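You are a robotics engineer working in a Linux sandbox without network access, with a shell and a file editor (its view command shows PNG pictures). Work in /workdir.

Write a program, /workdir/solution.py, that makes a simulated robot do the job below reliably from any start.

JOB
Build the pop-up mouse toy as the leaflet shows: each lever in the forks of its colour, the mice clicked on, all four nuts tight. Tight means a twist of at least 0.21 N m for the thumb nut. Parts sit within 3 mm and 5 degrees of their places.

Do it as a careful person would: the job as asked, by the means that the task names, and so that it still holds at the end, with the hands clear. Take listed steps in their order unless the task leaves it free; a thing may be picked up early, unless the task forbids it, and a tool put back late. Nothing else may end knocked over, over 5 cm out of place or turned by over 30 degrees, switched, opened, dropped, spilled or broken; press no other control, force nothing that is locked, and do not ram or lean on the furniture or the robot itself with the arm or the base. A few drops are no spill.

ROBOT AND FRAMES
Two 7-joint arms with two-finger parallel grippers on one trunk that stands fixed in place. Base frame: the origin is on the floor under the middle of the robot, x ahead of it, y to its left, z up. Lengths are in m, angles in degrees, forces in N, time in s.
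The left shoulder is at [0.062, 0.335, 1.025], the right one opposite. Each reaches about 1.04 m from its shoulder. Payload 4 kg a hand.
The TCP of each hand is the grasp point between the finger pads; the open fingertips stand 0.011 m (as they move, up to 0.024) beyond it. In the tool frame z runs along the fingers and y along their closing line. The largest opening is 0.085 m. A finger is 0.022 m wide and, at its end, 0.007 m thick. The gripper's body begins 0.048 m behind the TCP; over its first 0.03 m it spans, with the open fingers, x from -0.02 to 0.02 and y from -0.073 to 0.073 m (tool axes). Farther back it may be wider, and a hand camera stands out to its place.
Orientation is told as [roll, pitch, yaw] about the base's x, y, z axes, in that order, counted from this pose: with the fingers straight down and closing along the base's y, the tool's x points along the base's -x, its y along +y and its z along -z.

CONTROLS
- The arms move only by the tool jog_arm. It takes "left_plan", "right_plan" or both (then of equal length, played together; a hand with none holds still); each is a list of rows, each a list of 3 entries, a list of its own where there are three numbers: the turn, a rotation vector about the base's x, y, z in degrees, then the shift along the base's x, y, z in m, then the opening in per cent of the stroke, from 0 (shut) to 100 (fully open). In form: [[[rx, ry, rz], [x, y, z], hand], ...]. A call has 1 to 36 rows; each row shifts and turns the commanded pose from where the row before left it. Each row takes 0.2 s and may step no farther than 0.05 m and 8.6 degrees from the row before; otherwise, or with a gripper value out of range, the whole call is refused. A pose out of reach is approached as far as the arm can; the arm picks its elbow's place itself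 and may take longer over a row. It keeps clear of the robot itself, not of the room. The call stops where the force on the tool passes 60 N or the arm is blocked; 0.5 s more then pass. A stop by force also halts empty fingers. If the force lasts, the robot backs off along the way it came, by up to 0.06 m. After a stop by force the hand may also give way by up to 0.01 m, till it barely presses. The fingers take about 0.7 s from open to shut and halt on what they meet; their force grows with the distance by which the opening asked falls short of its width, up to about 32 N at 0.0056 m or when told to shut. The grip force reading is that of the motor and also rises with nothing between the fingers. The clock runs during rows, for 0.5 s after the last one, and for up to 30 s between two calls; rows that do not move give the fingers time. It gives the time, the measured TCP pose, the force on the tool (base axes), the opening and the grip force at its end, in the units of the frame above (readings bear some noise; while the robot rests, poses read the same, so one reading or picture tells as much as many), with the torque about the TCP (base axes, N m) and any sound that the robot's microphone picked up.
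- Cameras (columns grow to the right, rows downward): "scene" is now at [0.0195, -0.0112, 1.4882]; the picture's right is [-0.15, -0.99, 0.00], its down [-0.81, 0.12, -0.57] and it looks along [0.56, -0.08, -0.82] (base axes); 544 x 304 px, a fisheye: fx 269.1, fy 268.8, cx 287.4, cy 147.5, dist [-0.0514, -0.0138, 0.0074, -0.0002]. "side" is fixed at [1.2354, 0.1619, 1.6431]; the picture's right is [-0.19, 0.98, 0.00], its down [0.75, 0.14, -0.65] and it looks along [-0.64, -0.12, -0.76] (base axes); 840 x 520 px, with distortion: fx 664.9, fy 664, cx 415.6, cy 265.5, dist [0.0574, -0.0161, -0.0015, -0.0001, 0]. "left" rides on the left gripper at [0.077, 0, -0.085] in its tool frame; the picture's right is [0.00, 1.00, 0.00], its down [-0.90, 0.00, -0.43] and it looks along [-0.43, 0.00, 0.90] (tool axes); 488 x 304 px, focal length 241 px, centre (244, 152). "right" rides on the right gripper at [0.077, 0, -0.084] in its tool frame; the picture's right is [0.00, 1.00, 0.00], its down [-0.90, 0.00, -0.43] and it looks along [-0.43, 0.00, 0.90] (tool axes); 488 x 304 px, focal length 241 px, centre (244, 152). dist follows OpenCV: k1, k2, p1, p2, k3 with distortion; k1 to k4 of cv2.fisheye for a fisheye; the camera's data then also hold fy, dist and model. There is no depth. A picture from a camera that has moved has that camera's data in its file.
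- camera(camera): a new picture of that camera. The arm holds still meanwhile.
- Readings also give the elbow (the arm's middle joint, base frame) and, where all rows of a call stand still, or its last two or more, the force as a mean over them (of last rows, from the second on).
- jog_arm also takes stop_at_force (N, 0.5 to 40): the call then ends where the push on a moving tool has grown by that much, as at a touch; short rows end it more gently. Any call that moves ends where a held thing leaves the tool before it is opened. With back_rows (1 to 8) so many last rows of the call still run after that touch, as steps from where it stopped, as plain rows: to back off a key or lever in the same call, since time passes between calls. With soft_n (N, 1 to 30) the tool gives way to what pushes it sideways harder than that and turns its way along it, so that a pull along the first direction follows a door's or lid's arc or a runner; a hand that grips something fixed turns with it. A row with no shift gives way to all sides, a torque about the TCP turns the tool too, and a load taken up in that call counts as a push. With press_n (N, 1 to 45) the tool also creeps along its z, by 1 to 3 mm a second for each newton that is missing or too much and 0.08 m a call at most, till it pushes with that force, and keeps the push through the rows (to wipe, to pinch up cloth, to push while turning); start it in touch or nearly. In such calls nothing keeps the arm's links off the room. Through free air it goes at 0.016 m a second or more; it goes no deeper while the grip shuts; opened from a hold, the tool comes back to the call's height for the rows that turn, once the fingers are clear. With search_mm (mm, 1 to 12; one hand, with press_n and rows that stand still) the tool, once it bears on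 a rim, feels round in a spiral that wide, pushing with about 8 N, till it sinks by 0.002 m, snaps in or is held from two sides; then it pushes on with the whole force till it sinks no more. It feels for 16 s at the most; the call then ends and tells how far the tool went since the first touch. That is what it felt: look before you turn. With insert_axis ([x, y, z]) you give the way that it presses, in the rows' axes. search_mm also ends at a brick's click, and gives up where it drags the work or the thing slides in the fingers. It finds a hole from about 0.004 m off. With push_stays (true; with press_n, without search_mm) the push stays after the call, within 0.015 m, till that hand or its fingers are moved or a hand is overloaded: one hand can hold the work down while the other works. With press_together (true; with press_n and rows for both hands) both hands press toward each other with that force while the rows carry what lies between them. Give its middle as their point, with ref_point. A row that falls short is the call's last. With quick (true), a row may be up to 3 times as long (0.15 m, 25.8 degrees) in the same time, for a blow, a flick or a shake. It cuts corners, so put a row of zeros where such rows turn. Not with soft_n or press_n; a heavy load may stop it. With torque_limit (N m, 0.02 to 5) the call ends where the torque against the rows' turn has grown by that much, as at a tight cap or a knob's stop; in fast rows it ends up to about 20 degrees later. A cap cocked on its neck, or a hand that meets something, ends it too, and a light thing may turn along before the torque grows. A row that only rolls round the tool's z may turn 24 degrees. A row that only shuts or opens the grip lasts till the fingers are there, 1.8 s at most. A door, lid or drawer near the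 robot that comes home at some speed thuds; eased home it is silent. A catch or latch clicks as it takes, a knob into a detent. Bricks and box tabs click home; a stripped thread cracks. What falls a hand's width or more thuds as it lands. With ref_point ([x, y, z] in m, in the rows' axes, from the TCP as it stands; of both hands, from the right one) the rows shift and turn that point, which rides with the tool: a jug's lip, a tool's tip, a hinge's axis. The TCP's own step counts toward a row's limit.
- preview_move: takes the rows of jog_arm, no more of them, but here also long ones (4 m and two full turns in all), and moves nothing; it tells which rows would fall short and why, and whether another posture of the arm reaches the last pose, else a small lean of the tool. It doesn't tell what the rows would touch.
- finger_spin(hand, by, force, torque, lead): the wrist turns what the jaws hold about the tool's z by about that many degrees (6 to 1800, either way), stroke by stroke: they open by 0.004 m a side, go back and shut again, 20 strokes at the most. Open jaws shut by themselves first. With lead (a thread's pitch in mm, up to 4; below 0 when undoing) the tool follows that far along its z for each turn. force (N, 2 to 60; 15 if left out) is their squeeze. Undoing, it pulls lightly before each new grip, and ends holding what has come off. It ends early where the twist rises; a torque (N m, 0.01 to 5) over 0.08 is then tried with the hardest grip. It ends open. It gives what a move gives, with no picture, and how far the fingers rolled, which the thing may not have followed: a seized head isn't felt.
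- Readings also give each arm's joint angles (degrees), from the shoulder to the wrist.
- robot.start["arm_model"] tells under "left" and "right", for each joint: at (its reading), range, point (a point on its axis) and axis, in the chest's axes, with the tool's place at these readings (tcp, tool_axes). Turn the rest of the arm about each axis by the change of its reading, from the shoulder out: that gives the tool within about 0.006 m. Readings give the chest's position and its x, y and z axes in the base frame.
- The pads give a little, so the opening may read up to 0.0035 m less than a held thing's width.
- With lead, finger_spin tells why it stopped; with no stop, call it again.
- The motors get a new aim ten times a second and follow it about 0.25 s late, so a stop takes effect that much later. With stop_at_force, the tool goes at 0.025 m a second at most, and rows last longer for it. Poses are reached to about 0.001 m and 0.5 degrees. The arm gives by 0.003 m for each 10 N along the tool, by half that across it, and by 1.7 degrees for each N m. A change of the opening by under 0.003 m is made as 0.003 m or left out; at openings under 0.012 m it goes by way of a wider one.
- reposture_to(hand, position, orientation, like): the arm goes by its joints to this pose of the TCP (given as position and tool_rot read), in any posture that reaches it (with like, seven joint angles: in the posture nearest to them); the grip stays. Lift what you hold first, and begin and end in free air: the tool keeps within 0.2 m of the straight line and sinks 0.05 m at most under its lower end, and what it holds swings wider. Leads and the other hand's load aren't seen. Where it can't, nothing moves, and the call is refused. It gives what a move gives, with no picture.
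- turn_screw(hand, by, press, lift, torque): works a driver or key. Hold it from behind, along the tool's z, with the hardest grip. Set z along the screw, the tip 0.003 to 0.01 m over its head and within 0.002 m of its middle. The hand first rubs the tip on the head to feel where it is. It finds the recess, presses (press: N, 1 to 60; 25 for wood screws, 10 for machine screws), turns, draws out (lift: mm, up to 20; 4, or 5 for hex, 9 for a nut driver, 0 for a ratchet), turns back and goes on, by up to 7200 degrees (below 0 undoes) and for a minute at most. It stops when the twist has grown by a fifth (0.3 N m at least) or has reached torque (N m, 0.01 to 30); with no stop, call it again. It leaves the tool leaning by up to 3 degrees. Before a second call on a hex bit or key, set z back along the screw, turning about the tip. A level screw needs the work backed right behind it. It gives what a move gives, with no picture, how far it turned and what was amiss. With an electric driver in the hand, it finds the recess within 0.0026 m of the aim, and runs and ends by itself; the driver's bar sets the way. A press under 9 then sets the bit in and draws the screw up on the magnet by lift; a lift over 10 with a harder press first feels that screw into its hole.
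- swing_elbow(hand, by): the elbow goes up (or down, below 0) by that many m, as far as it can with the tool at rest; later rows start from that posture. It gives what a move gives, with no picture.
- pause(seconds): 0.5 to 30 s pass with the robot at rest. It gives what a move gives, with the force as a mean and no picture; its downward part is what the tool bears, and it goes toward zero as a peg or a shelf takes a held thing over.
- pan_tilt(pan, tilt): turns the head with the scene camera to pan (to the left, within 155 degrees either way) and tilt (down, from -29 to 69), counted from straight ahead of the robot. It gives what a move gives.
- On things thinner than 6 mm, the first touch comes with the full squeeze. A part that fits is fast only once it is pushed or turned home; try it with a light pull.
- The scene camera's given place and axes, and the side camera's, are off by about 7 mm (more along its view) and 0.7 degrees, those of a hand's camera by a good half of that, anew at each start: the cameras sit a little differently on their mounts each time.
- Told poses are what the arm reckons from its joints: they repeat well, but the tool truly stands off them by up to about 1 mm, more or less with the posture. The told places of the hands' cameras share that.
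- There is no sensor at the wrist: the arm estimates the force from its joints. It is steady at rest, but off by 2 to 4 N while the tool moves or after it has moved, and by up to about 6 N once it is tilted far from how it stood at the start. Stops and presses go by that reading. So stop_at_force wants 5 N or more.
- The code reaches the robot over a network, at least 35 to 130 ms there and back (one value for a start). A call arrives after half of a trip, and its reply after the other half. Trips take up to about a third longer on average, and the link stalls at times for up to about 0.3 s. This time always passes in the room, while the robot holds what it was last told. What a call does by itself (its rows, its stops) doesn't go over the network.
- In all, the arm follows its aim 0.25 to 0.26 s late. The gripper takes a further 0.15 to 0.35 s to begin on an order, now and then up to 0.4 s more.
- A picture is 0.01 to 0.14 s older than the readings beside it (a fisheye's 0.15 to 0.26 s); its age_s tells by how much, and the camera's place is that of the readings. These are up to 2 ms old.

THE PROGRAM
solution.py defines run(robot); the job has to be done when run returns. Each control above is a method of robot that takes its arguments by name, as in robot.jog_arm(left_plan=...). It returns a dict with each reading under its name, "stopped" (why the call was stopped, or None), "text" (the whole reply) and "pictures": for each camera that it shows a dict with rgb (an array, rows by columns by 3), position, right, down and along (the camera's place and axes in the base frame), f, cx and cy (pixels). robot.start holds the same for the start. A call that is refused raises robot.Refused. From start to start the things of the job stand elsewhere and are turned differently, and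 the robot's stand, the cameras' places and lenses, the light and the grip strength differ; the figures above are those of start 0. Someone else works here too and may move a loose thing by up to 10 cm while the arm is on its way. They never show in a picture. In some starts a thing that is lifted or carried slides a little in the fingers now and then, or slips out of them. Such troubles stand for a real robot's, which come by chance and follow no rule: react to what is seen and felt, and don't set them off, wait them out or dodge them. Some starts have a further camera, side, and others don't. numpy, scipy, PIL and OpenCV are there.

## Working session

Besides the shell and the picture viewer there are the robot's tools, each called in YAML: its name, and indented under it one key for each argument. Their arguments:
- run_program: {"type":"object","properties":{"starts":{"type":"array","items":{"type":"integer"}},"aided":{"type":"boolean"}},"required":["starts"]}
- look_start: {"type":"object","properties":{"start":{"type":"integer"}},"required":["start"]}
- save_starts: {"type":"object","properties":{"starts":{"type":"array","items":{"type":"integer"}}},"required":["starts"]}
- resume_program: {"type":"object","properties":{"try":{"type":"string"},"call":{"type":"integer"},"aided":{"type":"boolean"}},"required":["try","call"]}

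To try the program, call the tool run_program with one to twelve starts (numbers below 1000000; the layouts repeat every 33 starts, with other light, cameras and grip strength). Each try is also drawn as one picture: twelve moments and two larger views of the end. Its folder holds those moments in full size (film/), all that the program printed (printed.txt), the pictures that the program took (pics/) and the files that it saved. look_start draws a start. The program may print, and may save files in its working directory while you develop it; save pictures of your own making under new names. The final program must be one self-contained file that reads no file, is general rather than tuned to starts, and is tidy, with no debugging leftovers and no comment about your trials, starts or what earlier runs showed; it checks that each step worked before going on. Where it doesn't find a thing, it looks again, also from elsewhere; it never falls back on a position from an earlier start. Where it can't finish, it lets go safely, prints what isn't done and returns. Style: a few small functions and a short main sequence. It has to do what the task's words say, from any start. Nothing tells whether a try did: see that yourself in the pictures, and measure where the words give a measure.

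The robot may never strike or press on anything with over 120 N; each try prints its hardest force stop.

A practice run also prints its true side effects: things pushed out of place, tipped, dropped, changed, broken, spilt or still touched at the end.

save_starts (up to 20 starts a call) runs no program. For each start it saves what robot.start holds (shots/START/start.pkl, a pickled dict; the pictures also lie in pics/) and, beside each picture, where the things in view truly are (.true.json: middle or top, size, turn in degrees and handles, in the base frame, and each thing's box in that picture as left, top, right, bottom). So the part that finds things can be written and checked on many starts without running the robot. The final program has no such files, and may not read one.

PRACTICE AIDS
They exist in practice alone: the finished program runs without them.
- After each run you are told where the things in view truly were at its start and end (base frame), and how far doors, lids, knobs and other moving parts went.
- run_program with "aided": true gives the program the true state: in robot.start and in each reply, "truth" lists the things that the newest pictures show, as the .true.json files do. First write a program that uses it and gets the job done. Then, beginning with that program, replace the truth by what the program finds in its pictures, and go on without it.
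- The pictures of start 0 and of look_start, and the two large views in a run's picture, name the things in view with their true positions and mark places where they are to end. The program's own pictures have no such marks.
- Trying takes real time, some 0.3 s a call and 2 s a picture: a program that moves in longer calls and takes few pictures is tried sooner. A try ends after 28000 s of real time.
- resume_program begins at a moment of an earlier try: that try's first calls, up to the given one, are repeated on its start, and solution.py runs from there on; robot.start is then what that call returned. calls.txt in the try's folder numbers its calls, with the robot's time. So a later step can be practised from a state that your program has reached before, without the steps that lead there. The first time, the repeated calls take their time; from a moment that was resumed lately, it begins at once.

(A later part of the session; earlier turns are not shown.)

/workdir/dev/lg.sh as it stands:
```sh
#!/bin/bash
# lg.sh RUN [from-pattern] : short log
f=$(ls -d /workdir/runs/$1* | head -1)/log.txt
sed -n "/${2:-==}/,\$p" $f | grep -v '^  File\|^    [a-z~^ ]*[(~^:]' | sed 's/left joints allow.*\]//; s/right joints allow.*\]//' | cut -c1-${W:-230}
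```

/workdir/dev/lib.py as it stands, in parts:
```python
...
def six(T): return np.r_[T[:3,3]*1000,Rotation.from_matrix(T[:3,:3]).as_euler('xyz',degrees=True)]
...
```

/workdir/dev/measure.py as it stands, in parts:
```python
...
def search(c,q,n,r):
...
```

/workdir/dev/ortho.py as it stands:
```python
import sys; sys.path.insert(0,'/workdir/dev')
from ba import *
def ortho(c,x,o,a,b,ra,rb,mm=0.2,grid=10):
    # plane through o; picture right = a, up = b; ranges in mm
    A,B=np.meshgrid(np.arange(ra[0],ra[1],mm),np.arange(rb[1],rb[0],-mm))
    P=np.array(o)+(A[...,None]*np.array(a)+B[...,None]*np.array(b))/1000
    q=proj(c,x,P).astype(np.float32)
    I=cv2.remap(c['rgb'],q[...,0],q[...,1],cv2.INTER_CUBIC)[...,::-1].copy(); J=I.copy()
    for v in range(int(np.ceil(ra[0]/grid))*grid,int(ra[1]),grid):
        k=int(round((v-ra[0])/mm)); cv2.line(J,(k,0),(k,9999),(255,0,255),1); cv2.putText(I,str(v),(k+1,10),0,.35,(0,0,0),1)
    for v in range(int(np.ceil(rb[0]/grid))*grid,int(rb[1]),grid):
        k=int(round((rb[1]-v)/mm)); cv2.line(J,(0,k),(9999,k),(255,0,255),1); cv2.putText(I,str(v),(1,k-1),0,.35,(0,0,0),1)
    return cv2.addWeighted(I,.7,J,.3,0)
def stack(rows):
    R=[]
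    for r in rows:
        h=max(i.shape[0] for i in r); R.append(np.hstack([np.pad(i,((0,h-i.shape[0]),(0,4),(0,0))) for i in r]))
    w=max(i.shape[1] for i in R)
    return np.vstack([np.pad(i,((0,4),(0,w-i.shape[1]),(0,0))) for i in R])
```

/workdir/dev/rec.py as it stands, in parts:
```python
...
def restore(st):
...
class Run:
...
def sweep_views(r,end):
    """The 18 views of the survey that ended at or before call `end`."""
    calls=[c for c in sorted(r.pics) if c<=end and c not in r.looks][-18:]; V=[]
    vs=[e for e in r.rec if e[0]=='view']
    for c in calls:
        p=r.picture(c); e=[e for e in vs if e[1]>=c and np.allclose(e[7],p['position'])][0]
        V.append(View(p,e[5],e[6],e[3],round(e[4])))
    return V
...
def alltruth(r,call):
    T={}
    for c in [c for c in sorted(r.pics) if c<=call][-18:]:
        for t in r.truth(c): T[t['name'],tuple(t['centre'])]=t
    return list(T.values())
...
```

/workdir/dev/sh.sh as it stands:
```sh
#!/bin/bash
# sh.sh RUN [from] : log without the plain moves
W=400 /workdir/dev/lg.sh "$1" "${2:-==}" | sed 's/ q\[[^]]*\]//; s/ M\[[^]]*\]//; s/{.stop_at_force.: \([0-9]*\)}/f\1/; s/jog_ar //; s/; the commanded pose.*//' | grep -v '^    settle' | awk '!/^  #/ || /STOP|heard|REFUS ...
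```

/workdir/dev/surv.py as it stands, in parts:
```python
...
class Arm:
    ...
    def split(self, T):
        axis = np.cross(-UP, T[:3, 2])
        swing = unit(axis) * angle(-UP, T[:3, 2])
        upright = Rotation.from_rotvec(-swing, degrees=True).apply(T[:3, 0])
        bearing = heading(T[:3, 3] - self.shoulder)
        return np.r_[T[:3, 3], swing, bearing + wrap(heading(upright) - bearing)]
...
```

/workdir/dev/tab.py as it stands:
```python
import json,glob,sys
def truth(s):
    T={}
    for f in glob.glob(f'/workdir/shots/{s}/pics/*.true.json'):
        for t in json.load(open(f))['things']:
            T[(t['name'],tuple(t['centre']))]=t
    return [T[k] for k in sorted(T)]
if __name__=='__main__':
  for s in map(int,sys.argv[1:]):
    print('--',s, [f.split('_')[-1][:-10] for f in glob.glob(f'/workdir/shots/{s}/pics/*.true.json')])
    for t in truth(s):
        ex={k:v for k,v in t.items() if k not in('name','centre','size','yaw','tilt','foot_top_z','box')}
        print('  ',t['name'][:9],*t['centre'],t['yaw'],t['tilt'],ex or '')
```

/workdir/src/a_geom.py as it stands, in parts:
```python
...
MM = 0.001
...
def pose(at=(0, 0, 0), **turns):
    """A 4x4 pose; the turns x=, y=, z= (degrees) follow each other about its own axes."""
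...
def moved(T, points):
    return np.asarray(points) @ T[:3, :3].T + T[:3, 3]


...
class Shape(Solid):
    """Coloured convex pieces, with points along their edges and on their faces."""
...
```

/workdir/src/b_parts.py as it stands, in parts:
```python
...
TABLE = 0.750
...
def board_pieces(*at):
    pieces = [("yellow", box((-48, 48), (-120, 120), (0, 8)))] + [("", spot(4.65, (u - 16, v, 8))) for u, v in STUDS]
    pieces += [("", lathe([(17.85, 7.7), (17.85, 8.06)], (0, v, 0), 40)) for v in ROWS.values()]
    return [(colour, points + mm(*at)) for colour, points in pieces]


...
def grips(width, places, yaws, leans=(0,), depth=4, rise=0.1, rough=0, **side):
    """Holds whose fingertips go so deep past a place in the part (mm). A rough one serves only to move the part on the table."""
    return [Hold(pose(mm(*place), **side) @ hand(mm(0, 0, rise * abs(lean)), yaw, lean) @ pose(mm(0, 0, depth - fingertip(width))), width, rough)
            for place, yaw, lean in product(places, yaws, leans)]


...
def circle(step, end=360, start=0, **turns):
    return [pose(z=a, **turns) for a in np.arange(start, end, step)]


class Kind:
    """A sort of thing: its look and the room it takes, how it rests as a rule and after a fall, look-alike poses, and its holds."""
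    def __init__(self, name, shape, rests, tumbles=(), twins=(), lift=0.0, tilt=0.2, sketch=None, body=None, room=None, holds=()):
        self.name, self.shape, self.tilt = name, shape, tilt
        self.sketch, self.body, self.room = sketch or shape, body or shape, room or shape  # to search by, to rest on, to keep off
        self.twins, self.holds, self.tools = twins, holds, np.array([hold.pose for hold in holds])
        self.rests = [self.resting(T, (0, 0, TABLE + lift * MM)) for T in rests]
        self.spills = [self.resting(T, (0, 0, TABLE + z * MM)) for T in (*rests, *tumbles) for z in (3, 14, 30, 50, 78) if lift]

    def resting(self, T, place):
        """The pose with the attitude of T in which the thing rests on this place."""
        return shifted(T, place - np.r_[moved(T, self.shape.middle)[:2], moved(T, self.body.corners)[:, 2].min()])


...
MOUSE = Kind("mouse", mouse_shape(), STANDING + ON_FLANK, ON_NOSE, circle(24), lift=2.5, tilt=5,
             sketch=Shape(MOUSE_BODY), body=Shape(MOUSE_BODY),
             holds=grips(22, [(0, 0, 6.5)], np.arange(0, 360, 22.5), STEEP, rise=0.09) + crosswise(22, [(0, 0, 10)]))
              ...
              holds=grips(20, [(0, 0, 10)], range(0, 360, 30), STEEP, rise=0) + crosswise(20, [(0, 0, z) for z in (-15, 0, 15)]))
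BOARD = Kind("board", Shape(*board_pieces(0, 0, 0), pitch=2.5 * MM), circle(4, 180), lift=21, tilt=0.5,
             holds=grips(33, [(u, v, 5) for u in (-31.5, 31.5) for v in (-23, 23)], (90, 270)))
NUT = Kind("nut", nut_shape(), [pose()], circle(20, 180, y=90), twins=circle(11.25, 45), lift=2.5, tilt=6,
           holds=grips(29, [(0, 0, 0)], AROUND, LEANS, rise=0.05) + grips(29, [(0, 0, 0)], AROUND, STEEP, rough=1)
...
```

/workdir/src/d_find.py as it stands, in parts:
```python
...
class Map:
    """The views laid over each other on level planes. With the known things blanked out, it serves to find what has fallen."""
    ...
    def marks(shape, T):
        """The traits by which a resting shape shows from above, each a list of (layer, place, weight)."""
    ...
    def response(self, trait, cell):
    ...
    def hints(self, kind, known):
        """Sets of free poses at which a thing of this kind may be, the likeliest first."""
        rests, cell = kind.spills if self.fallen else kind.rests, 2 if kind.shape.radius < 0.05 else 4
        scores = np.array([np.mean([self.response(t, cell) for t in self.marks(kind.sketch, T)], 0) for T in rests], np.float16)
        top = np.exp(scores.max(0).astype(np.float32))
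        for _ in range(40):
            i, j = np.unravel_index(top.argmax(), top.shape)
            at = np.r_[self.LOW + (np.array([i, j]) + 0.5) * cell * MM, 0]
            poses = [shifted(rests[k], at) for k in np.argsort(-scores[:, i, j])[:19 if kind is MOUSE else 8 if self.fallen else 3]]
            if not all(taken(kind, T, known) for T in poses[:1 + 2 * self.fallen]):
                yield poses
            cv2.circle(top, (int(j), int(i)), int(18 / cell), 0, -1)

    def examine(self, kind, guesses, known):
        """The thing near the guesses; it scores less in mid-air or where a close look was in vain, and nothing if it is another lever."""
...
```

View /tmp/o.png

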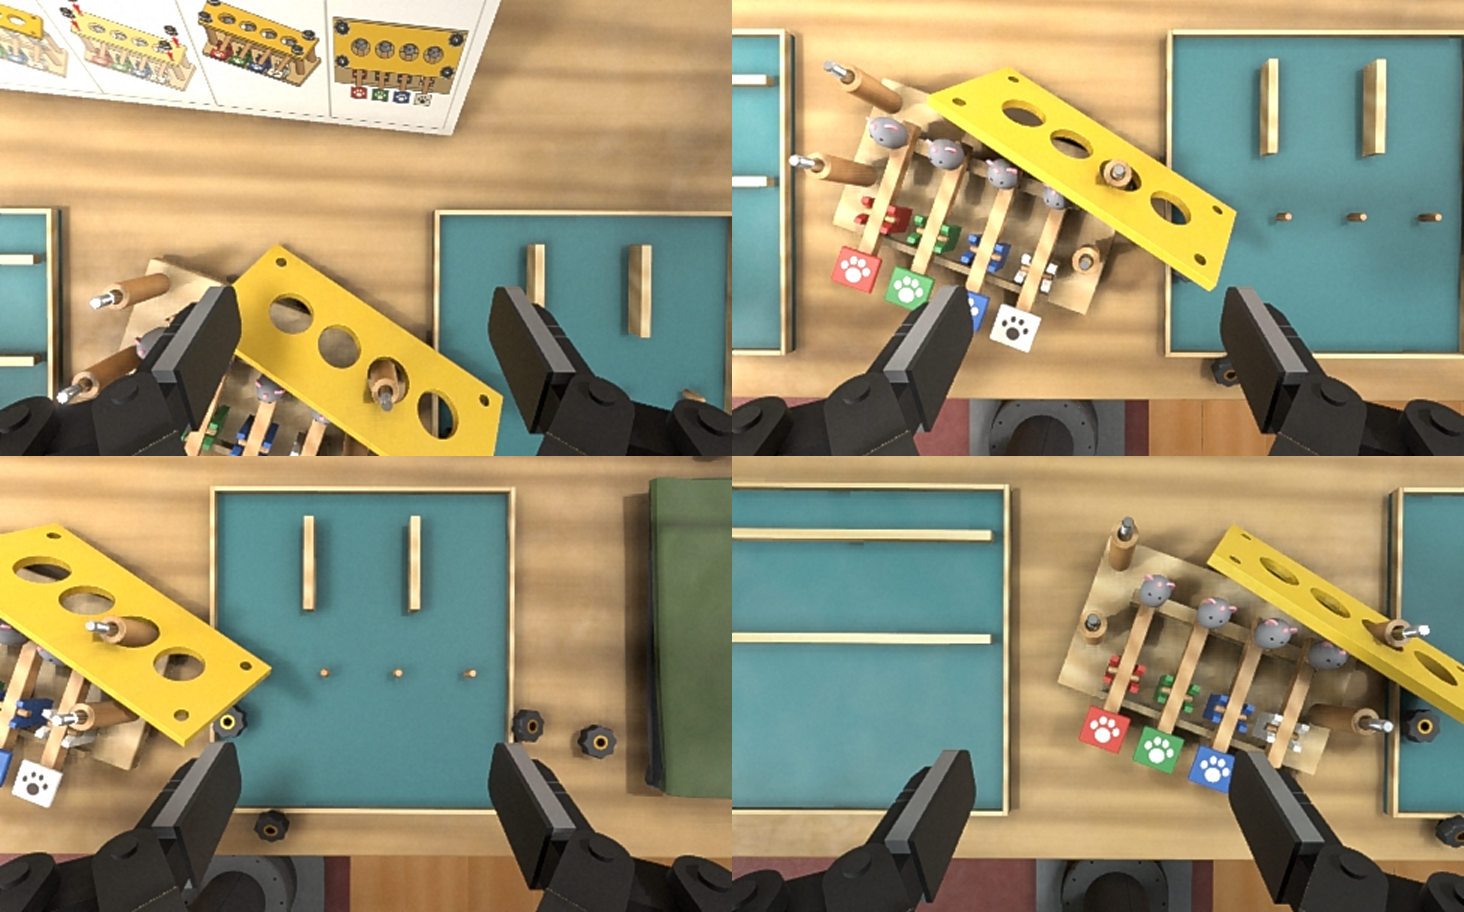

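```bash
cd /workdir/dev && A=1 W=230 ./sh.sh 021_start141 "== cheese" | grep -v " [lr] [0-9]*  p.*25\.[01] \|24\.[789] " | head -90
```

```text
== cheese board (state at call 444, t759)
- approach
plan 0.0s board right w33 pick [756.3 -276.6 796.1 178.2 1.2 92.1] lean 2 put [616.9 51.1 843.5 179.6 0.4 92.5] lean 1 final True
  #445 t762 r 11  p[756.5 -277.1 845.5] r[1.6 -1.4 -87.9] F[1.1 1.6 1.0] g85.2  
see_part board [787.6 -249.7 771.8 -0.1 -0.9 2.5] d[-0.1 3.2 -0.7][1.1 1.0 0.5] err[0.5 0.3 0.8] yaw0.5 tilt 0.9/0
see_around 0.1s spacer tray d[-0.6 1.1 1.4][0.6 0.4 0.1]
plan 0.0s board right w33 pick [756.7 -274.0 795.5 179.1 0.1 92.5] lean 1 put [616.9 51.1 843.5 179.6 0.4 92.5] lean 1 final True
- grip
  #447 t764 r 4  p[756.5 -274.1 845.7] r[0.9 0.0 -87.5] F[-1.5 -0.1 0.0] g47.2  
  #448 t765 r 2  p[757.2 -274.1 820.5] r[0.9 0.0 -87.5] F[-1.0 2.4 0.2] g47.2  
  #449 t767 r 8 f7 p[756.9 -273.7 795.9] r[0.9 0.0 -87.5] F[-0.6 -0.6 0.4] g47.2  
  #450 t769 r 3  p[756.6 -273.7 795.8] r[0.8 0.1 -87.5] F[-1.2 -0.8 0.5] g33.2  
- line_up
  #451 t770 r 13  p[725.3 -200.5 884.6] r[0.7 -0.2 -87.4] F[0.6 2.1 -0.5] g0.0 STOP row 5 (right hand): the held thing left the tool 
!! line_up: Mishap stopped in row 5 (right hand): the held thing left the tool
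!! build: Mishap stopped in row 5 (right hand): the held thing left the tool
- clear_hands
  #452 t772 r 3  p[725.3 -200.7 884.3] r[0.7 -0.2 -87.4] F[-0.7 1.2 1.2] g6.0  
  #453 t773 r 1  p[725.3 -200.7 884.3] r[0.7 -0.2 -87.4] F[-0.7 1.1 1.2] g6.0  
  #454 t776 repost r   p[399.0 -560.1 999.9] r[0.1 0.0 154.8] F[0.1 0.0 -0.6] g6.0  
  #455 t778 l 3  p[400.1 559.9 999.9] r[0.2 0.0 -155.1] F[-0.4 1.9 -0.3] g85.2  
  #456 t778 l 1  p[400.1 559.9 999.8] r[0.2 0.0 -155.1] F[-0.4 2.1 -0.3] g85.2  
  #457 t780 repost l   p[399.8 560.3 999.9] r[0.1 -0.1 -155.1] F[0.3 1.8 -1.0] g85.2  
== survey
  #476 t805 l 8  p[400.0 560.1 1000.1] r[-0.1 0.0 -154.9] F[-0.6 0.9 -1.0] g85.2  
  #489 t823 r 7  p[360.8 -50.2 970.5] r[0.0 25.3 180.0] F[-0.1 0.7 0.2] g85.2  
  #491 t825 r 8  p[359.7 -249.8 969.3] r[-0.1 25.3 180.0] F[0.0 2.0 -1.6] g85.2  
  #493 t828 r 8  p[359.9 -449.8 969.8] r[0.0 25.2 180.0] F[0.7 1.8 0.8] g85.2  
  #495 t830 r 8  p[399.5 -560.1 1000.3] r[-0.1 0.0 155.1] F[0.9 0.6 0.6] g85.2  
survey 15s leaflet 0.72 [898.7 112.6 747.7 -0.4 -0.6 2.8]; lever tray 0.85 [703.7 372.8 748.2 -0.1 0.3 -8.0]; spacer tray 0.71 [712.5 -256.0 749.4 -0.4 0.0 2.1]; base 0.00 [631.1 74.9 748.5 0.1 0.4 2.0]; red lever 0.77 [586.2 141.
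== make_room (state at call 495, t830)
== cheese board (state at call 495, t830)
- approach
plan 0.0s board right w33 pick [756.6 -279.6 795.7 179.6 0.2 92.8] lean 0 put [617.1 51.3 842.8 -179.6 -0.1 92.0] lean 0 final True
  #496 t845 r 1  p[399.4 -560.1 1000.3] r[-0.1 0.0 155.1] F[0.9 0.7 0.6] g85.2  
  #497 t850 repost r   p[400.0 -559.9 999.8] r[0.1 -0.2 155.0] F[-0.9 -0.3 1.3] g85.2  
  #498 t855 r 19  p[756.5 -279.7 846.0] r[0.4 -0.2 -87.3] F[0.6 1.0 -0.6] g85.2  
see_part board [787.7 -251.7 772.2 -0.1 -0.7 3.0] d[0.6 3.4 0.6][0.1 -0.3 0.3] err[0.6 0.3 1.3] yaw1.0 tilt 0.7/0
see_around 0.1s spacer tray d[0.3 3.4 -0.2][0.3 -1.0 0.5]
plan 0.0s board right w33 pick [757.2 -276.4 796.1 179.3 0.1 93.0] lean 1 put [617.1 51.3 842.8 -179.6 -0.1 92.0] lean 0 final True
- grip
  #500 t857 r 4  p[757.1 -276.1 845.7] r[0.5 0.3 -86.8] F[1.6 -0.3 0.3] g47.2  
  #501 t858 r 2  p[756.9 -276.1 821.0] r[0.4 0.3 -86.8] F[-0.5 0.8 -0.9] g47.2  
  #502 t860 r 8 f7 p[757.5 -277.0 795.7] r[0.8 -0.3 -86.9] F[0.5 -0.2 -0.9] g47.2  
  #503 t862 r 3  p[757.5 -277.0 796.1] r[0.8 -0.3 -86.9] F[-0.6 -0.7 0.4] g33.6  
- line_up
  #504 t863 r 13  p[737.3 -230.9 885.7] r[0.9 -0.3 -87.4] F[-2.2 -1.4 2.5] g0.0 STOP row 4 (right hand): the held thing left the tool 
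!! line_up: Mishap stopped in row 4 (right hand): the held thing left the tool
!! build: Mishap stopped in row 4 (right hand): the held thing left the tool
- clear_hands
  #505 t864 r 3  p[737.2 -230.4 885.7] r[0.9 -0.3 -87.4] F[-0.6 0.4 0.9] g6.0  
  #506 t865 r 1  p[737.2 -230.4 885.7] r[0.9 -0.3 -87.4] F[-0.3 0.4 0.8] g6.0  
  #507 t869 repost r   p[399.7 -559.9 999.7] r[-0.1 0.2 155.1] F[0.3 0.4 -0.8] g6.0  
  #508 t870 l 3  p[400.3 559.7 1000.4] r[-0.1 0.0 -154.9] F[-1.7 0.5 0.3] g85.2  
  #509 t871 l 1  p[400.3 559.7 1000.4] r[-0.1 0.0 -154.9] F[-1.7 0.4 0.2] g85.2  
  #510 t878 repost l   p[399.4 559.8 1000.3] r[-0.3 -0.1 -154.9] F[-1.1 0.1 -0.5] g85.2  
== survey
  #529 t903 l 8  p[399.5 560.0 999.6] r[-0.1 -0.1 -154.6] F[0.2 0.4 -1.0] g85.2  
  #530 t908 r 16  p[710.4 -150.3 969.8] r[0.1 24.6 179.7] F[0.6 -0.7 -0.5] g84.8  
  #536 t915 r 7  p[550.0 -549.5 970.6] r[-0.2 25.2 179.8] F[-0.4 1.3 -0.8] g84.8  
  #538 t917 r 8  p[550.4 -350.3 970.0] r[0.1 25.2 -179.9] F[0.2 0.3 1.6] g84.8  
  #546 t926 r 8  p[389.8 -550.0 969.4] r[-0.1 25.2 180.0] F[0.1 0.9 -2.0] g84.8  
  #548 t928 r 8  p[400.2 -559.8 999.5] r[0.0 -0.1 155.0] F[-0.5 0.0 1.2] g84.8  
survey 17s leaflet 0.70 [898.3 120.5 747.0 -0.7 -0.5 2.3]; lever tray 0.85 [703.6 372.8 748.1 -0.1 0.3 -8.0]; spacer tray 0.73 [712.8 -255.5 751.3 -0.9 -0.7 2.2]; base 0.00 [630.6 75.3 749.1 0.2 0.6 1.9]; red lever 0.77 [585.8 142
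== make_room (state at call 548, t928)
== cheese board (state at call 548, t928)
- approach
plan 0.0s board right w33 pick [760.7 -277.3 796.6 -179.6 1.8 93.4] lean 2 put [616.9 51.6 843.4 -179.4 -0.2 91.9] lean 1 final True
  #549 t945 r 1  p[400.0 -559.9 999.5] r[0.1 -0.1 155.0] F[-0.4 0.0 1.1] g84.8  
  #550 t950 repost r   p[400.1 -560.2 999.8] r[0.0 0.0 154.9] F[-0.9 0.2 -0.4] g84.8  
  #551 t955 r 19  p[760.6 -276.7 846.3] r[-0.3 -1.7 -86.6] F[0.7 -1.5 -0.3] g84.8  
see_part board [791.8 -249.9 771.8 -0.1 -0.7 3.9] d[1.1 3.4 0.4][1.8 -1.0 0.5] err[0.7 0.1 0.9] yaw0.9 tilt 0.7/0
see_around 0.1s spacer tray d[0.1 3.3 -1.1][0.9 0.7 0.3]
plan 0.0s board right w33 pick [761.6 -274.9 795.7 179.3 0.1 93.9] lean 1 put [616.9 51.6 843.4 -179.4 -0.2 91.9] lean 1 final True
- grip
  #553 t957 r 4  p[761.1 -274.6 847.1] r[0.6 -0.2 -86.0] F[0.8 0.5 -0.3] g46.8  
  #554 t958 r 2  p[761.7 -274.9 820.7] r[0.5 -0.2 -86.0] F[-0.8 1.1 -0.5] g46.8  
  #555 t960 r 8 f7 p[761.8 -274.5 795.4] r[0.5 -0.2 -86.0] F[-0.8 -0.7 -0.4] g46.8  
  #556 t962 r 3  p[761.8 -274.6 795.5] r[0.6 -0.2 -86.0] F[0.1 0.1 -1.2] g33.2  
- line_up
  #557 t965 r 13  p[616.6 51.2 885.5] r[-0.3 0.1 -88.0] F[-0.5 -0.8 -1.6] g33.2  
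see_held [646.8 76.0 861.7 0.3 0.2 2.8] d[-0.3 0.7 0.5][0.2 -0.1 0.8] score 0.86 err[0.9 1.0 0.7] yaw0.8 tilt 0.4/1
see_base [633.5 74.9 750.0 -0.7 -0.4 2.6] d[3.0 -0.5 0.9][-0.8 -1.0 0.7] err[1.2 0.4 -0.0] yaw0.6 tilt 0.8/0
- lower
  #559 t967 r 4  p[618.0 52.1 868.9] r[0.5 -0.6 -88.0] F[-0.2 0.0 1.7] g33.2  
  #560 t971 r 20 f6 p[618.6 52.1 849.3] r[0.5 -1.0 -88.1] F[-1.8 1.1 5.9] g33.2  
over board [0.1 -0.0 5.3]
- slide_home
  #561 t972 r 1  p[618.7 51.4 849.7] r[0.4 -0.9 -88.2] F[-1.2 1.0 0.1] g33.2  
  #562 t974 r 3 f7 p[618.4 51.9 849.3] r[0.5 -1.0 -88.1] F[-0.2 0.5 0.4] g33.2 STOP row 3 (right hand) touch 
```

```bash
cd /workdir && for f in runs/01[6-9]*/log.txt runs/02*/log.txt; do awk -v f=$f '/^== /{s=$2" "$3" "$4} /^see_held/{print f, s, $0}' $f; done | python3 -c "
import sys,re
n=0
for l in sys.stdin:
    m=re.search(r' d\[([^]]*)\]\[([^]]*)\]',l); d=list(map(float,m.group(1).split())); r=list(map(float,m.group(2).split())); n+=1
    if max(map(abs,d))>2.2: print(l.split('see_held')[0][5:60], d, r, l.split('score')[1].strip())
print(n)
"
```

```text
016_start132/log.txt white lever (state  [-1.5, -0.3, -3.1] [0.0, -0.8, 0.1] 0.61 err[-1.7 0.1 -3.9] yaw0.3 tilt 1.0/1
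016_start132/log.txt cheese board (state  [0.1, -0.6, -4.3] [-2.8, 0.5, -0.3] 0.87 err[-0.2 -0.2 0.2] yaw179.8 tilt 3.0/3
016_start133/log.txt blue lever (state  [-0.5, 0.1, -3.3] [-0.1, -0.9, -0.1] 0.68 err[-0.3 1.2 -4.4] yaw0.2 tilt 1.4/1
016_start133/log.txt white lever (state  [-1.5, 0.0, -2.8] [-0.0, -0.2, 0.1] 0.56 err[-1.0 0.4 -3.8] yaw-0.3 tilt 0.8/0
016_start137/log.txt white lever (state  [-1.0, 0.3, -3.5] [-0.0, -1.2, 0.1] 0.51 err[-1.0 -0.1 -3.9] yaw-0.2 tilt 1.2/0
016_start137/log.txt rear left spacer  [-0.2, 0.0, -3.2] [-1.2, 1.7, 0.0] 0.66 err[-1.5 -1.4 -4.0] yaw126.6 tilt 2.1/2
017_start132/log.txt red lever (state  [-0.5, -0.2, -11.9] [0.4, -5.8, 0.2] 0.68 err[-2.4 -0.2 -12.4] yaw0.2 tilt 6.0/0
017_start132/log.txt rear right spacer  [-1.2, -0.8, -5.3] [-0.1, -0.0, -0.0] 0.73 err[-1.6 -1.9 -5.1] yaw-40.0 tilt 0.3/0
017_start134/log.txt red lever (state  [-0.3, 0.4, 2.7] [0.3, 5.2, -0.1] 0.68 err[-0.7 0.6 1.6] yaw-0.2 tilt 5.2/1
017_start134/log.txt front left spacer  [-0.5, 0.3, -5.2] [-0.6, 1.4, 0.0] 0.76 err[-1.4 0.7 -6.0] yaw6.2 tilt 1.5/2
017_start137/log.txt white lever (state  [0.3, 0.2, -12.7] [-0.2, -6.5, -0.1] 0.61 err[-2.8 0.6 -12.4] yaw-0.6 tilt 6.8/0
018_start138/log.txt rear left spacer  [-0.4, 0.6, -6.8] [-2.6, 3.3, 0.1] 0.62 err[1.1 0.8 8.3] yaw-8.1 tilt 3.6/2
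018_start138/log.txt rear right spacer  [-0.3, -1.2, -2.4] [0.4, 0.8, 0.0] 0.68 err[-0.7 -1.7 -2.3] yaw-161.6 tilt 1.4/179
019_start152/log.txt front left spacer  [-1.2, -0.9, -4.7] [-0.1, -0.6, 0.0] 0.71 err[-1.1 -1.3 -4.3] yaw9.0 tilt 1.0/1
019_start161/log.txt green lever (state  [-0.5, 0.2, -3.7] [0.1, -0.2, 0.1] 0.82 err[1.0 0.1 -1.6] yaw0.4 tilt 0.8/3
021_start141/log.txt red lever (state  [1.2, 0.2, -6.3] [0.3, -5.3, 0.2] 0.71 err[-0.4 0.0 -3.4] yaw-0.4 tilt 4.6/4
021_start141/log.txt green lever (state  [0.4, 0.2, -3.6] [0.5, -4.2, 0.1] 0.73 err[0.8 0.7 0.9] yaw0.5 tilt 4.1/4
021_start143/log.txt blue lever (state  [0.6, -0.4, -5.7] [0.2, 0.5, -0.1] 0.64 err[1.6 -0.6 -2.8] yaw-0.5 tilt 0.4/4
484
```

```bash
cd /workdir/dev && cat syn.py syn4.py lib.py | head -170; free -g; nproc
```

```text
# composites a fallen part into recorded survey views
from rec import *
import copy
cv2.setNumThreads(1)
def piece_colours(shape):
    return [shape.colour[np.argmin(norm(shape.skin-h.points.mean(0),axis=1)+9*(np.abs((shape.skin@h.equations[:,:3].T+h.equations[:,3]).max(1))>1e-6))] for h in shape.hulls]
def heightfield(b):
    H=np.zeros((400,750),np.float32); g=np.stack(np.meshgrid(np.arange(400)*.002+.3,np.arange(750)*.002-.75,indexing='ij'),-1)
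    H[:]=b.floor(np.dstack([g,np.full((400,750),TABLE+.1)]).reshape(-1,3)).reshape(400,750)
    for t in b.things:
        P=np.vstack([moved(t.pose,t.shape.skin),moved(t.pose,t.shape.point)]); i=((P[:,:2]-[.3,-.75])/.002).round().astype(int); ok=(i[:,0]<400)&(i[:,0]>=0)
        np.maximum.at(H,(i[ok,0],i[ok,1]),P[ok,2])
    return cv2.morphologyEx(H,cv2.MORPH_CLOSE,np.ones((3,3)))
def fall(b,kind,rng,H,near=None):
    pts=np.vstack([kind.shape.point,kind.shape.corners]); com=mm(0,0,3) if kind in LEVERS else kind.shape.hulls[0].points.mean(0)*[1,1,.7]
    def rest(Rm,xy):
        P=(pts-com)@Rm.T; i=((P[:,:2]+xy-[.3,-.75])/.002).round().astype(int).clip(0,[399,749]); return (H[i[:,0],i[:,1]]-P[:,2]).max()
    while True:
        xy=rng.uniform([.47,-.42],[.76,.42]) if near is None else near+rng.normal(size=2)*.04
        Rm=pose(z=rng.uniform(0,360),x=rng.uniform(0,360))[:3,:3] if kind in LEVERS else Rotation.random(random_state=rng).as_matrix(); z=rest(Rm,xy)
        for k in range(2500):
            s=rng.choice([1,.4,.15]); R2=Rotation.from_rotvec(rng.normal(size=3)*4*s*[1,1,.5],degrees=True).as_matrix()@Rm; xy2=xy+rng.normal(size=2)*.0012*s; z2=rest(R2,xy2)
            if z2<z-2e-6: Rm,xy,z=R2,xy2,z2
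        T=pose(); T[:3,:3]=Rm; T[:3,3]=np.r_[xy,z]-Rm@com
        if .43<xy[0]<.8 and z<TABLE+.06: return T
def palette(V,b,kind):
    t=[t for t in b.things if t.kind is kind][0]; out={}
    for v in facing(V,t.middle,3):
        k=kind.shape.faces(moved(inv(t.pose),v.eye)); P=moved(t.pose,kind.shape.skin[k]); c=sample(v.rgb,v.project(P))
        for n in set(kind.shape.colour[k]): out.setdefault(n,[]).append(c[(kind.shape.colour[k]==n)&v.sees(P)])
    out={n:np.percentile(np.vstack(c),60,axis=0) for n,c in out.items() if len(np.vstack(c))}; out['']=np.array([35,35,35.]); return out
def paint(v,kind,T,pal,cols,b,rng,gains):
    q=v.project(moved(T,kind.shape.corners)); lo=np.maximum(q.min(0)-14,0).astype(int); hi=np.minimum(q.max(0)+14,[488,304]).astype(int)
    if (hi-lo<6).any(): return v
    S=3; X,Y=np.meshgrid((np.arange((hi[0]-lo[0])*S)+.5)/S-.5+lo[0],(np.arange((hi[1]-lo[1])*S)+.5)/S-.5+lo[1])
    rays=unit(np.dstack([(X-v.centre[0])/v.f,(Y-v.centre[1])/v.f,np.ones_like(X)]).reshape(-1,3)@v.frame[:3,:3].T); Ti=inv(T); e=moved(Ti,v.eye); r=(rays@Ti[:3,:3].T).astype(np.float32)
    depth=np.full(len(r),9.); col=np.zeros((len(r),3)); L=unit(np.array([.3,.2,1]))
    for h,c in zip(kind.shape.hulls,cols):
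        E=np.unique(h.equations.round(7),axis=0); rate=r@E[:,:3].T+1e-9; t=-(E[:,:3]@e+E[:,3])/rate
        en=np.where(rate<0,t,0); k=en.argmax(1); en=en.max(1); hit=(np.where(rate>0,t,9).min(1)>en)&(en<depth)
        n=E[k[hit],:3]@T[:3,:3].T; depth[hit]=en[hit]; col[hit]=pal.get(c,pal[''])*(.58+.42*np.maximum(n@L,0)+.12*np.minimum(n[:,2],0))[:,None]
    hit=depth<9; P=v.eye+rays[hit]*depth[hit,None]; hit[hit]=v.bare(P,screens(b.things,kind.shape,T,[v]))
    small=lambda a:cv2.GaussianBlur(cv2.resize(a.reshape(*X.shape,-1).astype(np.float32),tuple(map(int,hi-lo)),interpolation=cv2.INTER_AREA),(0,0),.45)
    a=small(hit*1.)[...,None]; c=small(col*hit[:,None])
    F=moved(T,kind.shape.cloud); F[:,2]=b.floor(F); sh=np.zeros((304,488),np.float32); i=v.project(F+[-.003,-.002,0]).round().astype(int).clip(0,[487,303]); sh[i[:,1],i[:,0]]=1
    sh=cv2.GaussianBlur(cv2.dilate(sh,np.ones((3,3))),(0,0),3)*v.free
    rgb=v.rgb*(1-.28*sh[...,None]); rgb[lo[1]:hi[1],lo[0]:hi[0]]=rgb[lo[1]:hi[1],lo[0]:hi[0]]*(1-a)+c+a*rng.normal(size=c.shape)*2.5
    return View(dict(rgb=rgb.clip(0,255),f=v.f,cx=v.centre[0]+.5,cy=v.centre[1]+.5),v.frame,gains,v.tool,85)
RUNS=['019_start161','019_start152','019_start162','019_start137','018_start138','018_start139','018_start140','018_start156']
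_C={}
def scene(run):
    if run not in _C:
        r=Run(run); call=min(r.states); V=sweep_views(r,call); b=restore(r.states[call][0]); _C.clear(); _C[run]=V,b,heightfield(b)
    return _C[run]
def case(i,kind=None):
    rng=np.random.default_rng(i); V,b,H=scene(RUNS[i//4%8]); kind=kind or LEVERS[i%4]
    T=fall(b,kind,rng,H); pal=palette(V,b,kind); cols=piece_colours(kind.shape)
    return kind,T,[paint(v,kind,T,pal,cols,b,rng,b.arms[j//9].gains) for j,v in enumerate(V)],b
if __name__=='__main__':
    ims=[]
    for i in map(int,sys.argv[1:]):
        kind,T,V,b=case(i); m=moved(T,kind.shape.middle); print(i,six(T)); v=facing(V,m)[0]; q=v.project(m[None])[0].astype(int)+90
        ims.append(cv2.resize(cv2.copyMakeBorder(v.rgb[...,::-1].astype(np.uint8),90,90,90,90,0)[q[1]-75:q[1]+75,q[0]-75:q[0]+75],None,fx=2.4,fy=2.4,interpolation=cv2.INTER_CUBIC))
    cv2.imwrite('/tmp/o.png',np.vstack([np.hstack(ims[i:i+4]) for i in range(0,len(ims),4)]))
from syn import *
import syn
run,call,name=sys.argv[1],int(sys.argv[2]),sys.argv[3]; kind=KINDS[name]
r=Run(run); V0=sweep_views(r,call); b=restore(r.states[call][0]); H=heightfield(b); pal=palette(V0,b,kind); cols=piece_colours(kind.shape)
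for i in range(int(sys.argv[4])):
    rng=np.random.default_rng(i+call)
    while True:
        T=fall(b,kind,rng,H,b.base.middle[:2])
        if moved(T,kind.shape.middle)[2]>TABLE+.02: break
    V=[paint(v,kind,T,pal,cols,b,rng,b.arms[j//9].gains) for j,v in enumerate(V0)]; m=moved(T,kind.shape.middle); s=f'{name} {six(inv(b.base.pose)@T).round()} t{tilt(T):.0f} true {likeness(kind.shape,T,facing(V,m),screens(b.things,kind.shape,T,facing(V,m)))[0]:.2f}'
    for blank in (1,0):
        top=Map(V,[],b.things)
        if not blank: top.free=[v.free for v in V]
        Hs=list(islice(top.hints(kind,b.things),8)); e=[norm(moved(g[0],kind.shape.middle)-m)*1000 for g in Hs]; k=int(np.argmin(e))
        s+=f' | rank {k} e{e[k]:.0f}'
        if e[k]<30: th=top.examine(kind,Hs[k],b.things); s+=f' {th.score:.2f} e{norm(th.middle-m)*1000:.0f} a{angle(th.pose[:3,2],T[:3,2]):.0f} tk{int(taken(kind,th.pose,b.things))}'
    print(s,flush=True)
import sys,pickle,glob,time,json,os
sys.path.insert(0,'/workdir/dev')
for _f in sorted(glob.glob('/workdir/src/[a-z]_*.py')): exec(compile(open(_f).read(),_f,'exec'))
np.set_printoptions(suppress=True,linewidth=200,precision=2)
from tab import truth
from ortho import stack
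SURV=[100,101,104,107,110,119,122,123,125,128,129,131]
def toolof(c): T=np.eye(4); T[:3,:3]=c['tR']; T[:3,3]=c['tp']; return T
def survey_views(s):
    S,st=pickle.load(open(f'/workdir/runs/008_start{s}/shots.pkl','rb')); V=[]; F={}
    for a in('left','right'):
        P=[c for c in S if c['arm']==a]; F[a]=calibrate(P,[toolof(c) for c in P])
        for c in P: v=View(c,camera_frame(c)@F[a][0],F[a][1],toolof(c),85); v.arm=a; V.append(v)
    return V,F
def six(T): return np.r_[T[:3,3]*1000,Rotation.from_matrix(T[:3,:3]).as_euler('xyz',degrees=True)]
def draw(view,items,z=3,pad=8,box_=None):
    qs=[];cs=[]
    for shape,T in items:
        P,n=view.outline(shape,T); q=view.project(P); way,w=view.nearest_edges(q,n,1.5); qs.append(q); cs.append((abs(way)<.8)&(w>.3))
    q=np.vstack(qs); ok=np.concatenate(cs)
    if not len(q): return np.zeros((10,10,3),np.uint8)
    lo=np.maximum(q.min(0)-pad,0).astype(int); hi=(q.max(0)+pad).astype(int)
    if box_: lo,hi=np.array(box_[:2]),np.array(box_[2:])
    I=cv2.resize(view.rgb[lo[1]:hi[1],lo[0]:hi[0],::-1].astype(np.uint8),None,fx=z,fy=z,interpolation=cv2.INTER_CUBIC)
    for p,o in zip((q-lo+.5)*z,ok): cv2.circle(I,(int(p[0]),int(p[1])),1 if z>2 else 0,(0,255,0) if o else (255,0,255),-1)
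    return I
def tname(kind): return {'base':'toy base','mouse':'mouse head','spacer':'wooden spacer','board':'cheese board','nut':'thumb nut'}.get(kind.name,kind.name.replace('lever','paddle lever') if kind in LEVERS else None)
def tmatch(kind,p,tr):
    c=[t for t in tr if t['name']==tname(kind)]
    if not c: return None,9
    t=min(c,key=lambda t:norm(np.array(t['centre'])[:2]-p[:2])); return t,norm(np.array(t['centre'])[:2]-p[:2])
def tilt(T): return angle(T[:3,2],UP)
               total        used        free      shared  buff/cache   available
Mem:               3           0           3           0           0           3
Swap:              0           0           0
2
```

```bash
cd /workdir && python - <<'E'
import re
def sub(f,a,b):
    s=open(f).read(); assert s.count(a)==1,(f,a,s.count(a)); open(f,'w').write(s.replace(a,b))
sub('src/b_parts.py','''        self.spills = [self.resting(T, (0, 0, TABLE + z * MM)) for T in (*rests, *tumbles) for z in (3, 14, 30, 50, 78) if lift]
''','''        spills = (self.resting(T, (0, 0, TABLE + z * MM)) for T in (*rests, *tumbles) for z in (3, 14, 30, 50, 78) if lift)
        self.spills = [T for T in spills if moved(T, shape.corners)[:, 2].max() < TABLE + 0.14]
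''')
sub('src/b_parts.py','''BOARD = Kind("board", Shape(*board_pieces(0, 0, 0), pitch=2.5 * MM), circle(4, 180), lift=21, tilt=0.5,
             holds=grips(33, [(u, v, 5) for u in (-31.5, 31.5) for v in (-23, 23)], (90, 270)))
''','''ASLANT = [T for x, y in product(range(-30, 31, 10), range(-72, 73, 18)) if abs(x) < 15 or abs(y) < 20 for T in circle(9, 180, x=x, y=y)]
WEBS = [(u, v, 5) for v in (-23, 23, -69, 69) for u in (-31.5, 31.5)]  # between a big hole and a long edge
BOARD_HOLDS = (grips(33, WEBS[:4], (90, 270), depth=7, rough=-2.5) + grips(33, WEBS[:4], (90, 270)) + grips(33, WEBS[4:], (90, 270), rough=1)
               + [hold for side in (-90, 90)
                  for hold in grips(8, [(0, v, 48) for v in (-69, -46, 0, 46, 69)], (90, 270), (-30, 0, 30), 14, 0, rough=2, y=side)])
BOARD = Kind("board", Shape(*board_pieces(0, 0, 0), pitch=2.5 * MM), circle(4, 180), ASLANT, lift=21, tilt=0.5, holds=BOARD_HOLDS)
''')
sub('src/d_find.py','''        rests, cell = kind.spills if self.fallen else kind.rests, 2 if kind.shape.radius < 0.05 else 4
        scores = np.array([np.mean([self.response(t, cell) for t in self.marks(kind.sketch, T)], 0) for T in rests], np.float16)
''','''        rests = kind.spills if self.fallen else kind.rests
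        cell = 2 if kind.shape.radius < 0.05 else 4 if len(rests) < 1000 else 8
        scores = np.array([np.mean([self.response(t, cell) for t in self.marks(kind.sketch, T)], 0).astype(np.float16) for T in rests])
''')
E
cd dev; cat > b1.py <<'E'
from rec import *
cv2.setNumThreads(1)
print(len(BOARD.spills)); 
for h in BOARD.holds[24:30]: print(six(h.pose), h.pose[:3,1].round(2), h.pose[:3,2].round(2))
r=Run(sys.argv[1])
for call in map(int,sys.argv[2:]):
    b=restore(r.states[call][0]); V=sweep_views(r,call); b.loose=[t for t in b.loose if t.kind is not BOARD]
    tr=[t for t in alltruth(r,call) if 'board' in t['name']][0]; print(tr['centre'],tr['yaw']+90,tr['tilt'])
    t0=time.process_time(); m=Map(V,[],b.things); H=list(islice(m.hints(BOARD,b.things),7)); print(time.process_time()-t0)
    for g in H:
        t0=time.process_time(); th=m.examine(BOARD,g,b.things); print(six(g[0]).round(),'->',six(th.pose).round(),f'{th.score:.2f} {time.process_time()-t0:.1f}s')
E
export OMP_NUM_THREADS=1 OPENBLAS_NUM_THREADS=1; python b1.py 021_start143 465 513 557 601
```

```text
2325
[ -8.66 -74.    48.   -90.     0.   -60.  ] [-0.  0. -1.] [ 0.87  0.5  -0.  ]
[-10. -69.  48. -90.   0. -90.] [-0.  0. -1.] [ 1.  0. -0.]
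[  -8.66  -64.     48.    -90.     -0.   -120.  ] [-0.  0. -1.] [ 0.87 -0.5  -0.  ]
[ -8.66 -64.    48.    90.     0.    60.  ] [ 0. -0.  1.] [ 0.87 -0.5  -0.  ]
[-10. -69.  48.  90.   0.  90.] [ 0. -0.  1.] [ 1. -0. -0.]
[ -8.66 -74.    48.    90.     0.   120.  ] [ 0. -0.  1.] [ 0.87  0.5  -0.  ]
[0.631, -0.147, 0.796] -33.0 48
20.283686484
[ 624. -144.  780.    0.    0.  144.] -> [ 627. -144.  791.    5.  -43.  143.] 0.69 1.9s
[ 639. -151.  795.   -0.  -18.  144.] -> [ 628. -145.  792.    5.  -43.  142.] 0.67 1.8s
[ 616. -129.  788.   11.   18.  138.] -> [ 617. -132.  772.    8.    7.  137.] 0.37 2.0s
[ 648. -136.  828.    0.    0.  148.] -> [ 653. -138.  833.    4.   15.  148.] 0.36 1.7s
[591. -95. 788.  11. -18.  96.] -> [600. -95. 778.   2. -23.  98.] 0.23 1.8s
[ 656. -256.  828.    0.    0.   54.] -> [ 664. -251.  827.   -1.    2.   56.] 0.25 0.6s
[607. -39. 794.  20.   0.  54.] -> [599. -41. 749.  -1.   6.  56.] 0.35 1.4s
[0.631, -0.147, 0.796] -33.0 48
19.541311463999996
[ 632. -144.  780.    0.    0.  144.] -> [ 628. -145.  793.    6.  -48.  142.] 0.82 1.7s
[ 640. -160.  800.    0.    0.  144.] -> [ 637. -150.  800.    0.   12.  145.] 0.40 1.7s
[ 519. -161.  788.   11.   18.   57.] -> [ 521. -160.  760.    1.   -1.   59.] 0.21 1.5s
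[ 624. -128.  753.    0.    0.  144.] -> [ 623. -135.  770.    5.  -20.  145.] 0.46 1.8s
[ 511. -176.  785.   10.    0.   63.] -> [ 519. -168.  797.   17.   -2.   60.] 0.17 1.4s
[ 633. -112.  785.  -10.   -0.  126.] -> [ 628. -117.  769.    2.    3.  131.] 0.31 1.8s
[614. -39. 813.  30.   0.  54.] -> [618. -41. 816.  33.   7.  54.] 0.31 2.0s
[0.631, -0.147, 0.796] -33.0 48
19.207456245000003
[ 632. -144.  780.    0.    0.  144.] -> [ 620. -139.  765.    2.   -9.  146.] 0.51 1.7s
[ 615. -128.  801.   10.    0.  126.] -> [ 619. -136.  796.   10.  -34.  131.] 0.40 1.7s
[ 655. -192.  785.   10.    0.   99.] -> [ 650. -188.  777.   -5.    7.  100.] 0.22 1.4s
[ 648. -111.  774.  -10.    0.  144.] -> [ 639. -111.  757.    4.   -3.  146.] 0.44 1.8s
[ 640. -160.  800.    0.    0.  144.] -> [ 633. -147.  795.   -3.   -6.  144.] 0.40 1.8s
[ 632. -120.  753.    0.    0.  148.] -> [ 630. -125.  764.   -1.   -6.  146.] 0.44 1.7s
[615. -39. 805.  20.   0.  45.] -> [615. -41. 811.  30.  -1.  49.] 0.28 1.9s
[0.631, -0.147, 0.796] -33.0 48
19.734702954
[ 632. -144.  780.    0.    0.  144.] -> [ 626. -144.  791.    5.  -43.  143.] 0.61 1.7s
[ 655. -192.  774.   10.    0.   99.] -> [ 650. -178.  773.  -10.   -7.  100.] 0.21 1.5s
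[ 647. -160.  774.   10.    0.  126.] -> [ 643. -157.  807.  -16.  -11.  133.] 0.38 1.5s
[ 623. -128.  788.   11.  -18.  132.] -> [ 622. -137.  795.   12.  -40.  131.] 0.43 1.7s
[ 519. -161.  768.   -0.   18.   54.] -> [ 521. -160.  758.   -0.    5.   56.] 0.17 1.5s
[ 511. -177.  768.    0.   18.   63.] -> [ 516. -166.  776.    7.   -5.   61.] 0.17 1.5s
[ 647. -208.  801.   10.    0.   90.] -> [ 655. -204.  792.   -3.    4.   91.] 0.18 1.4s
```

```bash
cd /workdir && cat > dev/ed.py <<'E'
def sub(f,a,b):
    f='/workdir/'+f; s=open(f).read(); assert s.count(a)==1,(f,a,s.count(a)); open(f,'w').write(s.replace(a,b))
E
cd dev; python - <<'E'
from ed import sub
sub('src/b_parts.py','''               + [hold for side in (-90, 90)
                  for hold in grips(8, [(0, v, 48) for v in (-69, -46, 0, 46, 69)], (90, 270), (-30, 0, 30), 14, 0, rough=2, y=side)])
BOARD = Kind("board", Shape(*board_pieces(0, 0, 0), pitch=2.5 * MM), circle(4, 180), ASLANT, lift=21, tilt=0.5, holds=BOARD_HOLDS)
''','''               + [hold for side, v in product((-1, 1), (-69, -46, 0, 46, 69))
                  for hold in grips(8, [(48 * side, v, 4)], (90, 270), (-30, 0, 30), depth=14, rise=0, rough=2, y=90 * side)])
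BOARD = Kind("board", Shape(*board_pieces(0, 0, 0), pitch=2.5 * MM), circle(4, 180), ASLANT, [pose(y=a) for a in range(-18, 19, 6)],
             lift=21, tilt=0.5, holds=BOARD_HOLDS)
''')
sub('src/d_find.py','[:19 if kind is MOUSE else 8 if self.fallen else 3]','[:19 if kind in (MOUSE, BOARD) else 8 if self.fallen else 3]')
E
sed -i 's/hints(BOARD,b.things),7/hints(BOARD,b.things),3/' b1.py
export OMP_NUM_THREADS=1 OPENBLAS_NUM_THREADS=1; (python b1.py 021_start143 465 513 557 601 > /tmp/a.txt &  python b1.py 021_start143 645 689 737 > /tmp/b.txt; wait); cat /tmp/a.txt; tail -n +8 /tmp/b.txt
```

```text
2325
[-56.66 -74.     4.   -90.     0.   -60.  ] [-0.  0. -1.] [ 0.87  0.5  -0.  ]
[-58. -69.   4. -90.   0. -90.] [-0.  0. -1.] [ 1.  0. -0.]
[ -56.66  -64.      4.    -90.     -0.   -120.  ] [-0.  0. -1.] [ 0.87 -0.5  -0.  ]
[-56.66 -64.     4.    90.     0.    60.  ] [ 0. -0.  1.] [ 0.87 -0.5  -0.  ]
[-58. -69.   4.  90.   0.  90.] [ 0. -0.  1.] [ 1. -0. -0.]
[-56.66 -74.     4.    90.     0.   120.  ] [ 0. -0.  1.] [ 0.87  0.5  -0.  ]
[0.631, -0.147, 0.796] -33.0 48
19.874629254
[ 624. -144.  780.    0.    0.  144.] -> [ 629. -145.  794.    6.  -48.  142.] 0.82 5.2s
[ 639. -151.  795.   -0.  -18.  144.] -> [ 629. -145.  794.    6.  -48.  142.] 0.82 5.2s
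[ 616. -129.  788.   11.   18.  138.] -> [ 622. -135.  758.    4.   -6.  143.] 0.43 5.5s
[0.631, -0.147, 0.796] -33.0 48
19.103180703999996
[ 632. -144.  780.    0.    0.  144.] -> [ 628. -145.  793.    6.  -48.  142.] 0.82 4.9s
[ 640. -160.  800.    0.    0.  144.] -> [ 627. -144.  791.    5.  -42.  143.] 0.68 4.6s
[ 519. -161.  788.   11.   18.   57.] -> [ 522. -159.  756.   -1.    3.   57.] 0.22 4.3s
[0.631, -0.147, 0.796] -33.0 48
19.90964750500001
[ 632. -144.  780.    0.    0.  144.] -> [ 628. -145.  793.    6.  -48.  142.] 0.84 5.5s
[ 615. -128.  801.   10.    0.  126.] -> [ 620. -140.  759.    4.   -5.  146.] 0.49 5.3s
[ 655. -192.  785.   10.    0.   99.] -> [ 649. -186.  853.  -43.   -5.  120.] 0.32 4.1s
[0.631, -0.147, 0.796] -33.0 48
19.781558405
[ 632. -144.  780.    0.    0.  144.] -> [ 628. -145.  793.    6.  -48.  142.] 0.81 4.9s
[ 655. -192.  774.   10.    0.   99.] -> [ 653. -189.  800.  -10.  -61.  110.] 0.31 3.9s
[ 647. -160.  774.   10.    0.  126.] -> [ 633. -147.  797.  -12.  -26.  142.] 0.46 4.3s
[0.631, -0.147, 0.796] -33.0 48
20.166466814
[ 624. -144.  780.    0.    0.  144.] -> [ 629. -145.  794.    6.  -48.  142.] 0.83 5.2s
[ 639. -151.  795.   -0.  -18.  144.] -> [ 629. -145.  794.    6.  -48.  142.] 0.83 5.1s
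[ 615. -128.  801.   10.    0.  126.] -> [ 626. -143.  797.   11.  -43.  136.] 0.57 5.4s
[0.631, -0.147, 0.796] -33.0 48
19.261748624
[ 632. -144.  780.    0.    0.  144.] -> [ 628. -145.  793.    6.  -48.  142.] 0.81 4.9s
[ 640. -160.  785.   10.    0.  135.] -> [ 628. -145.  793.    6.  -48.  142.] 0.81 4.6s
[ 519. -161.  788.   11.   18.   57.] -> [ 530. -160.  808.   24.   -2.   59.] 0.23 4.1s
[0.631, -0.147, 0.796] -33.0 48
19.188605264999993
[ 624. -144.  764.    0.    0.  144.] -> [ 628. -145.  793.    6.  -48.  142.] 0.84 5.0s
[ 640. -152.  800.    0.    0.  148.] -> [ 628. -145.  793.    6.  -48.  142.] 0.82 5.5s
[ 631. -127.  768.   -0.  -18.  144.] -> [ 628. -145.  793.    6.  -48.  142.] 0.84 5.0s
```

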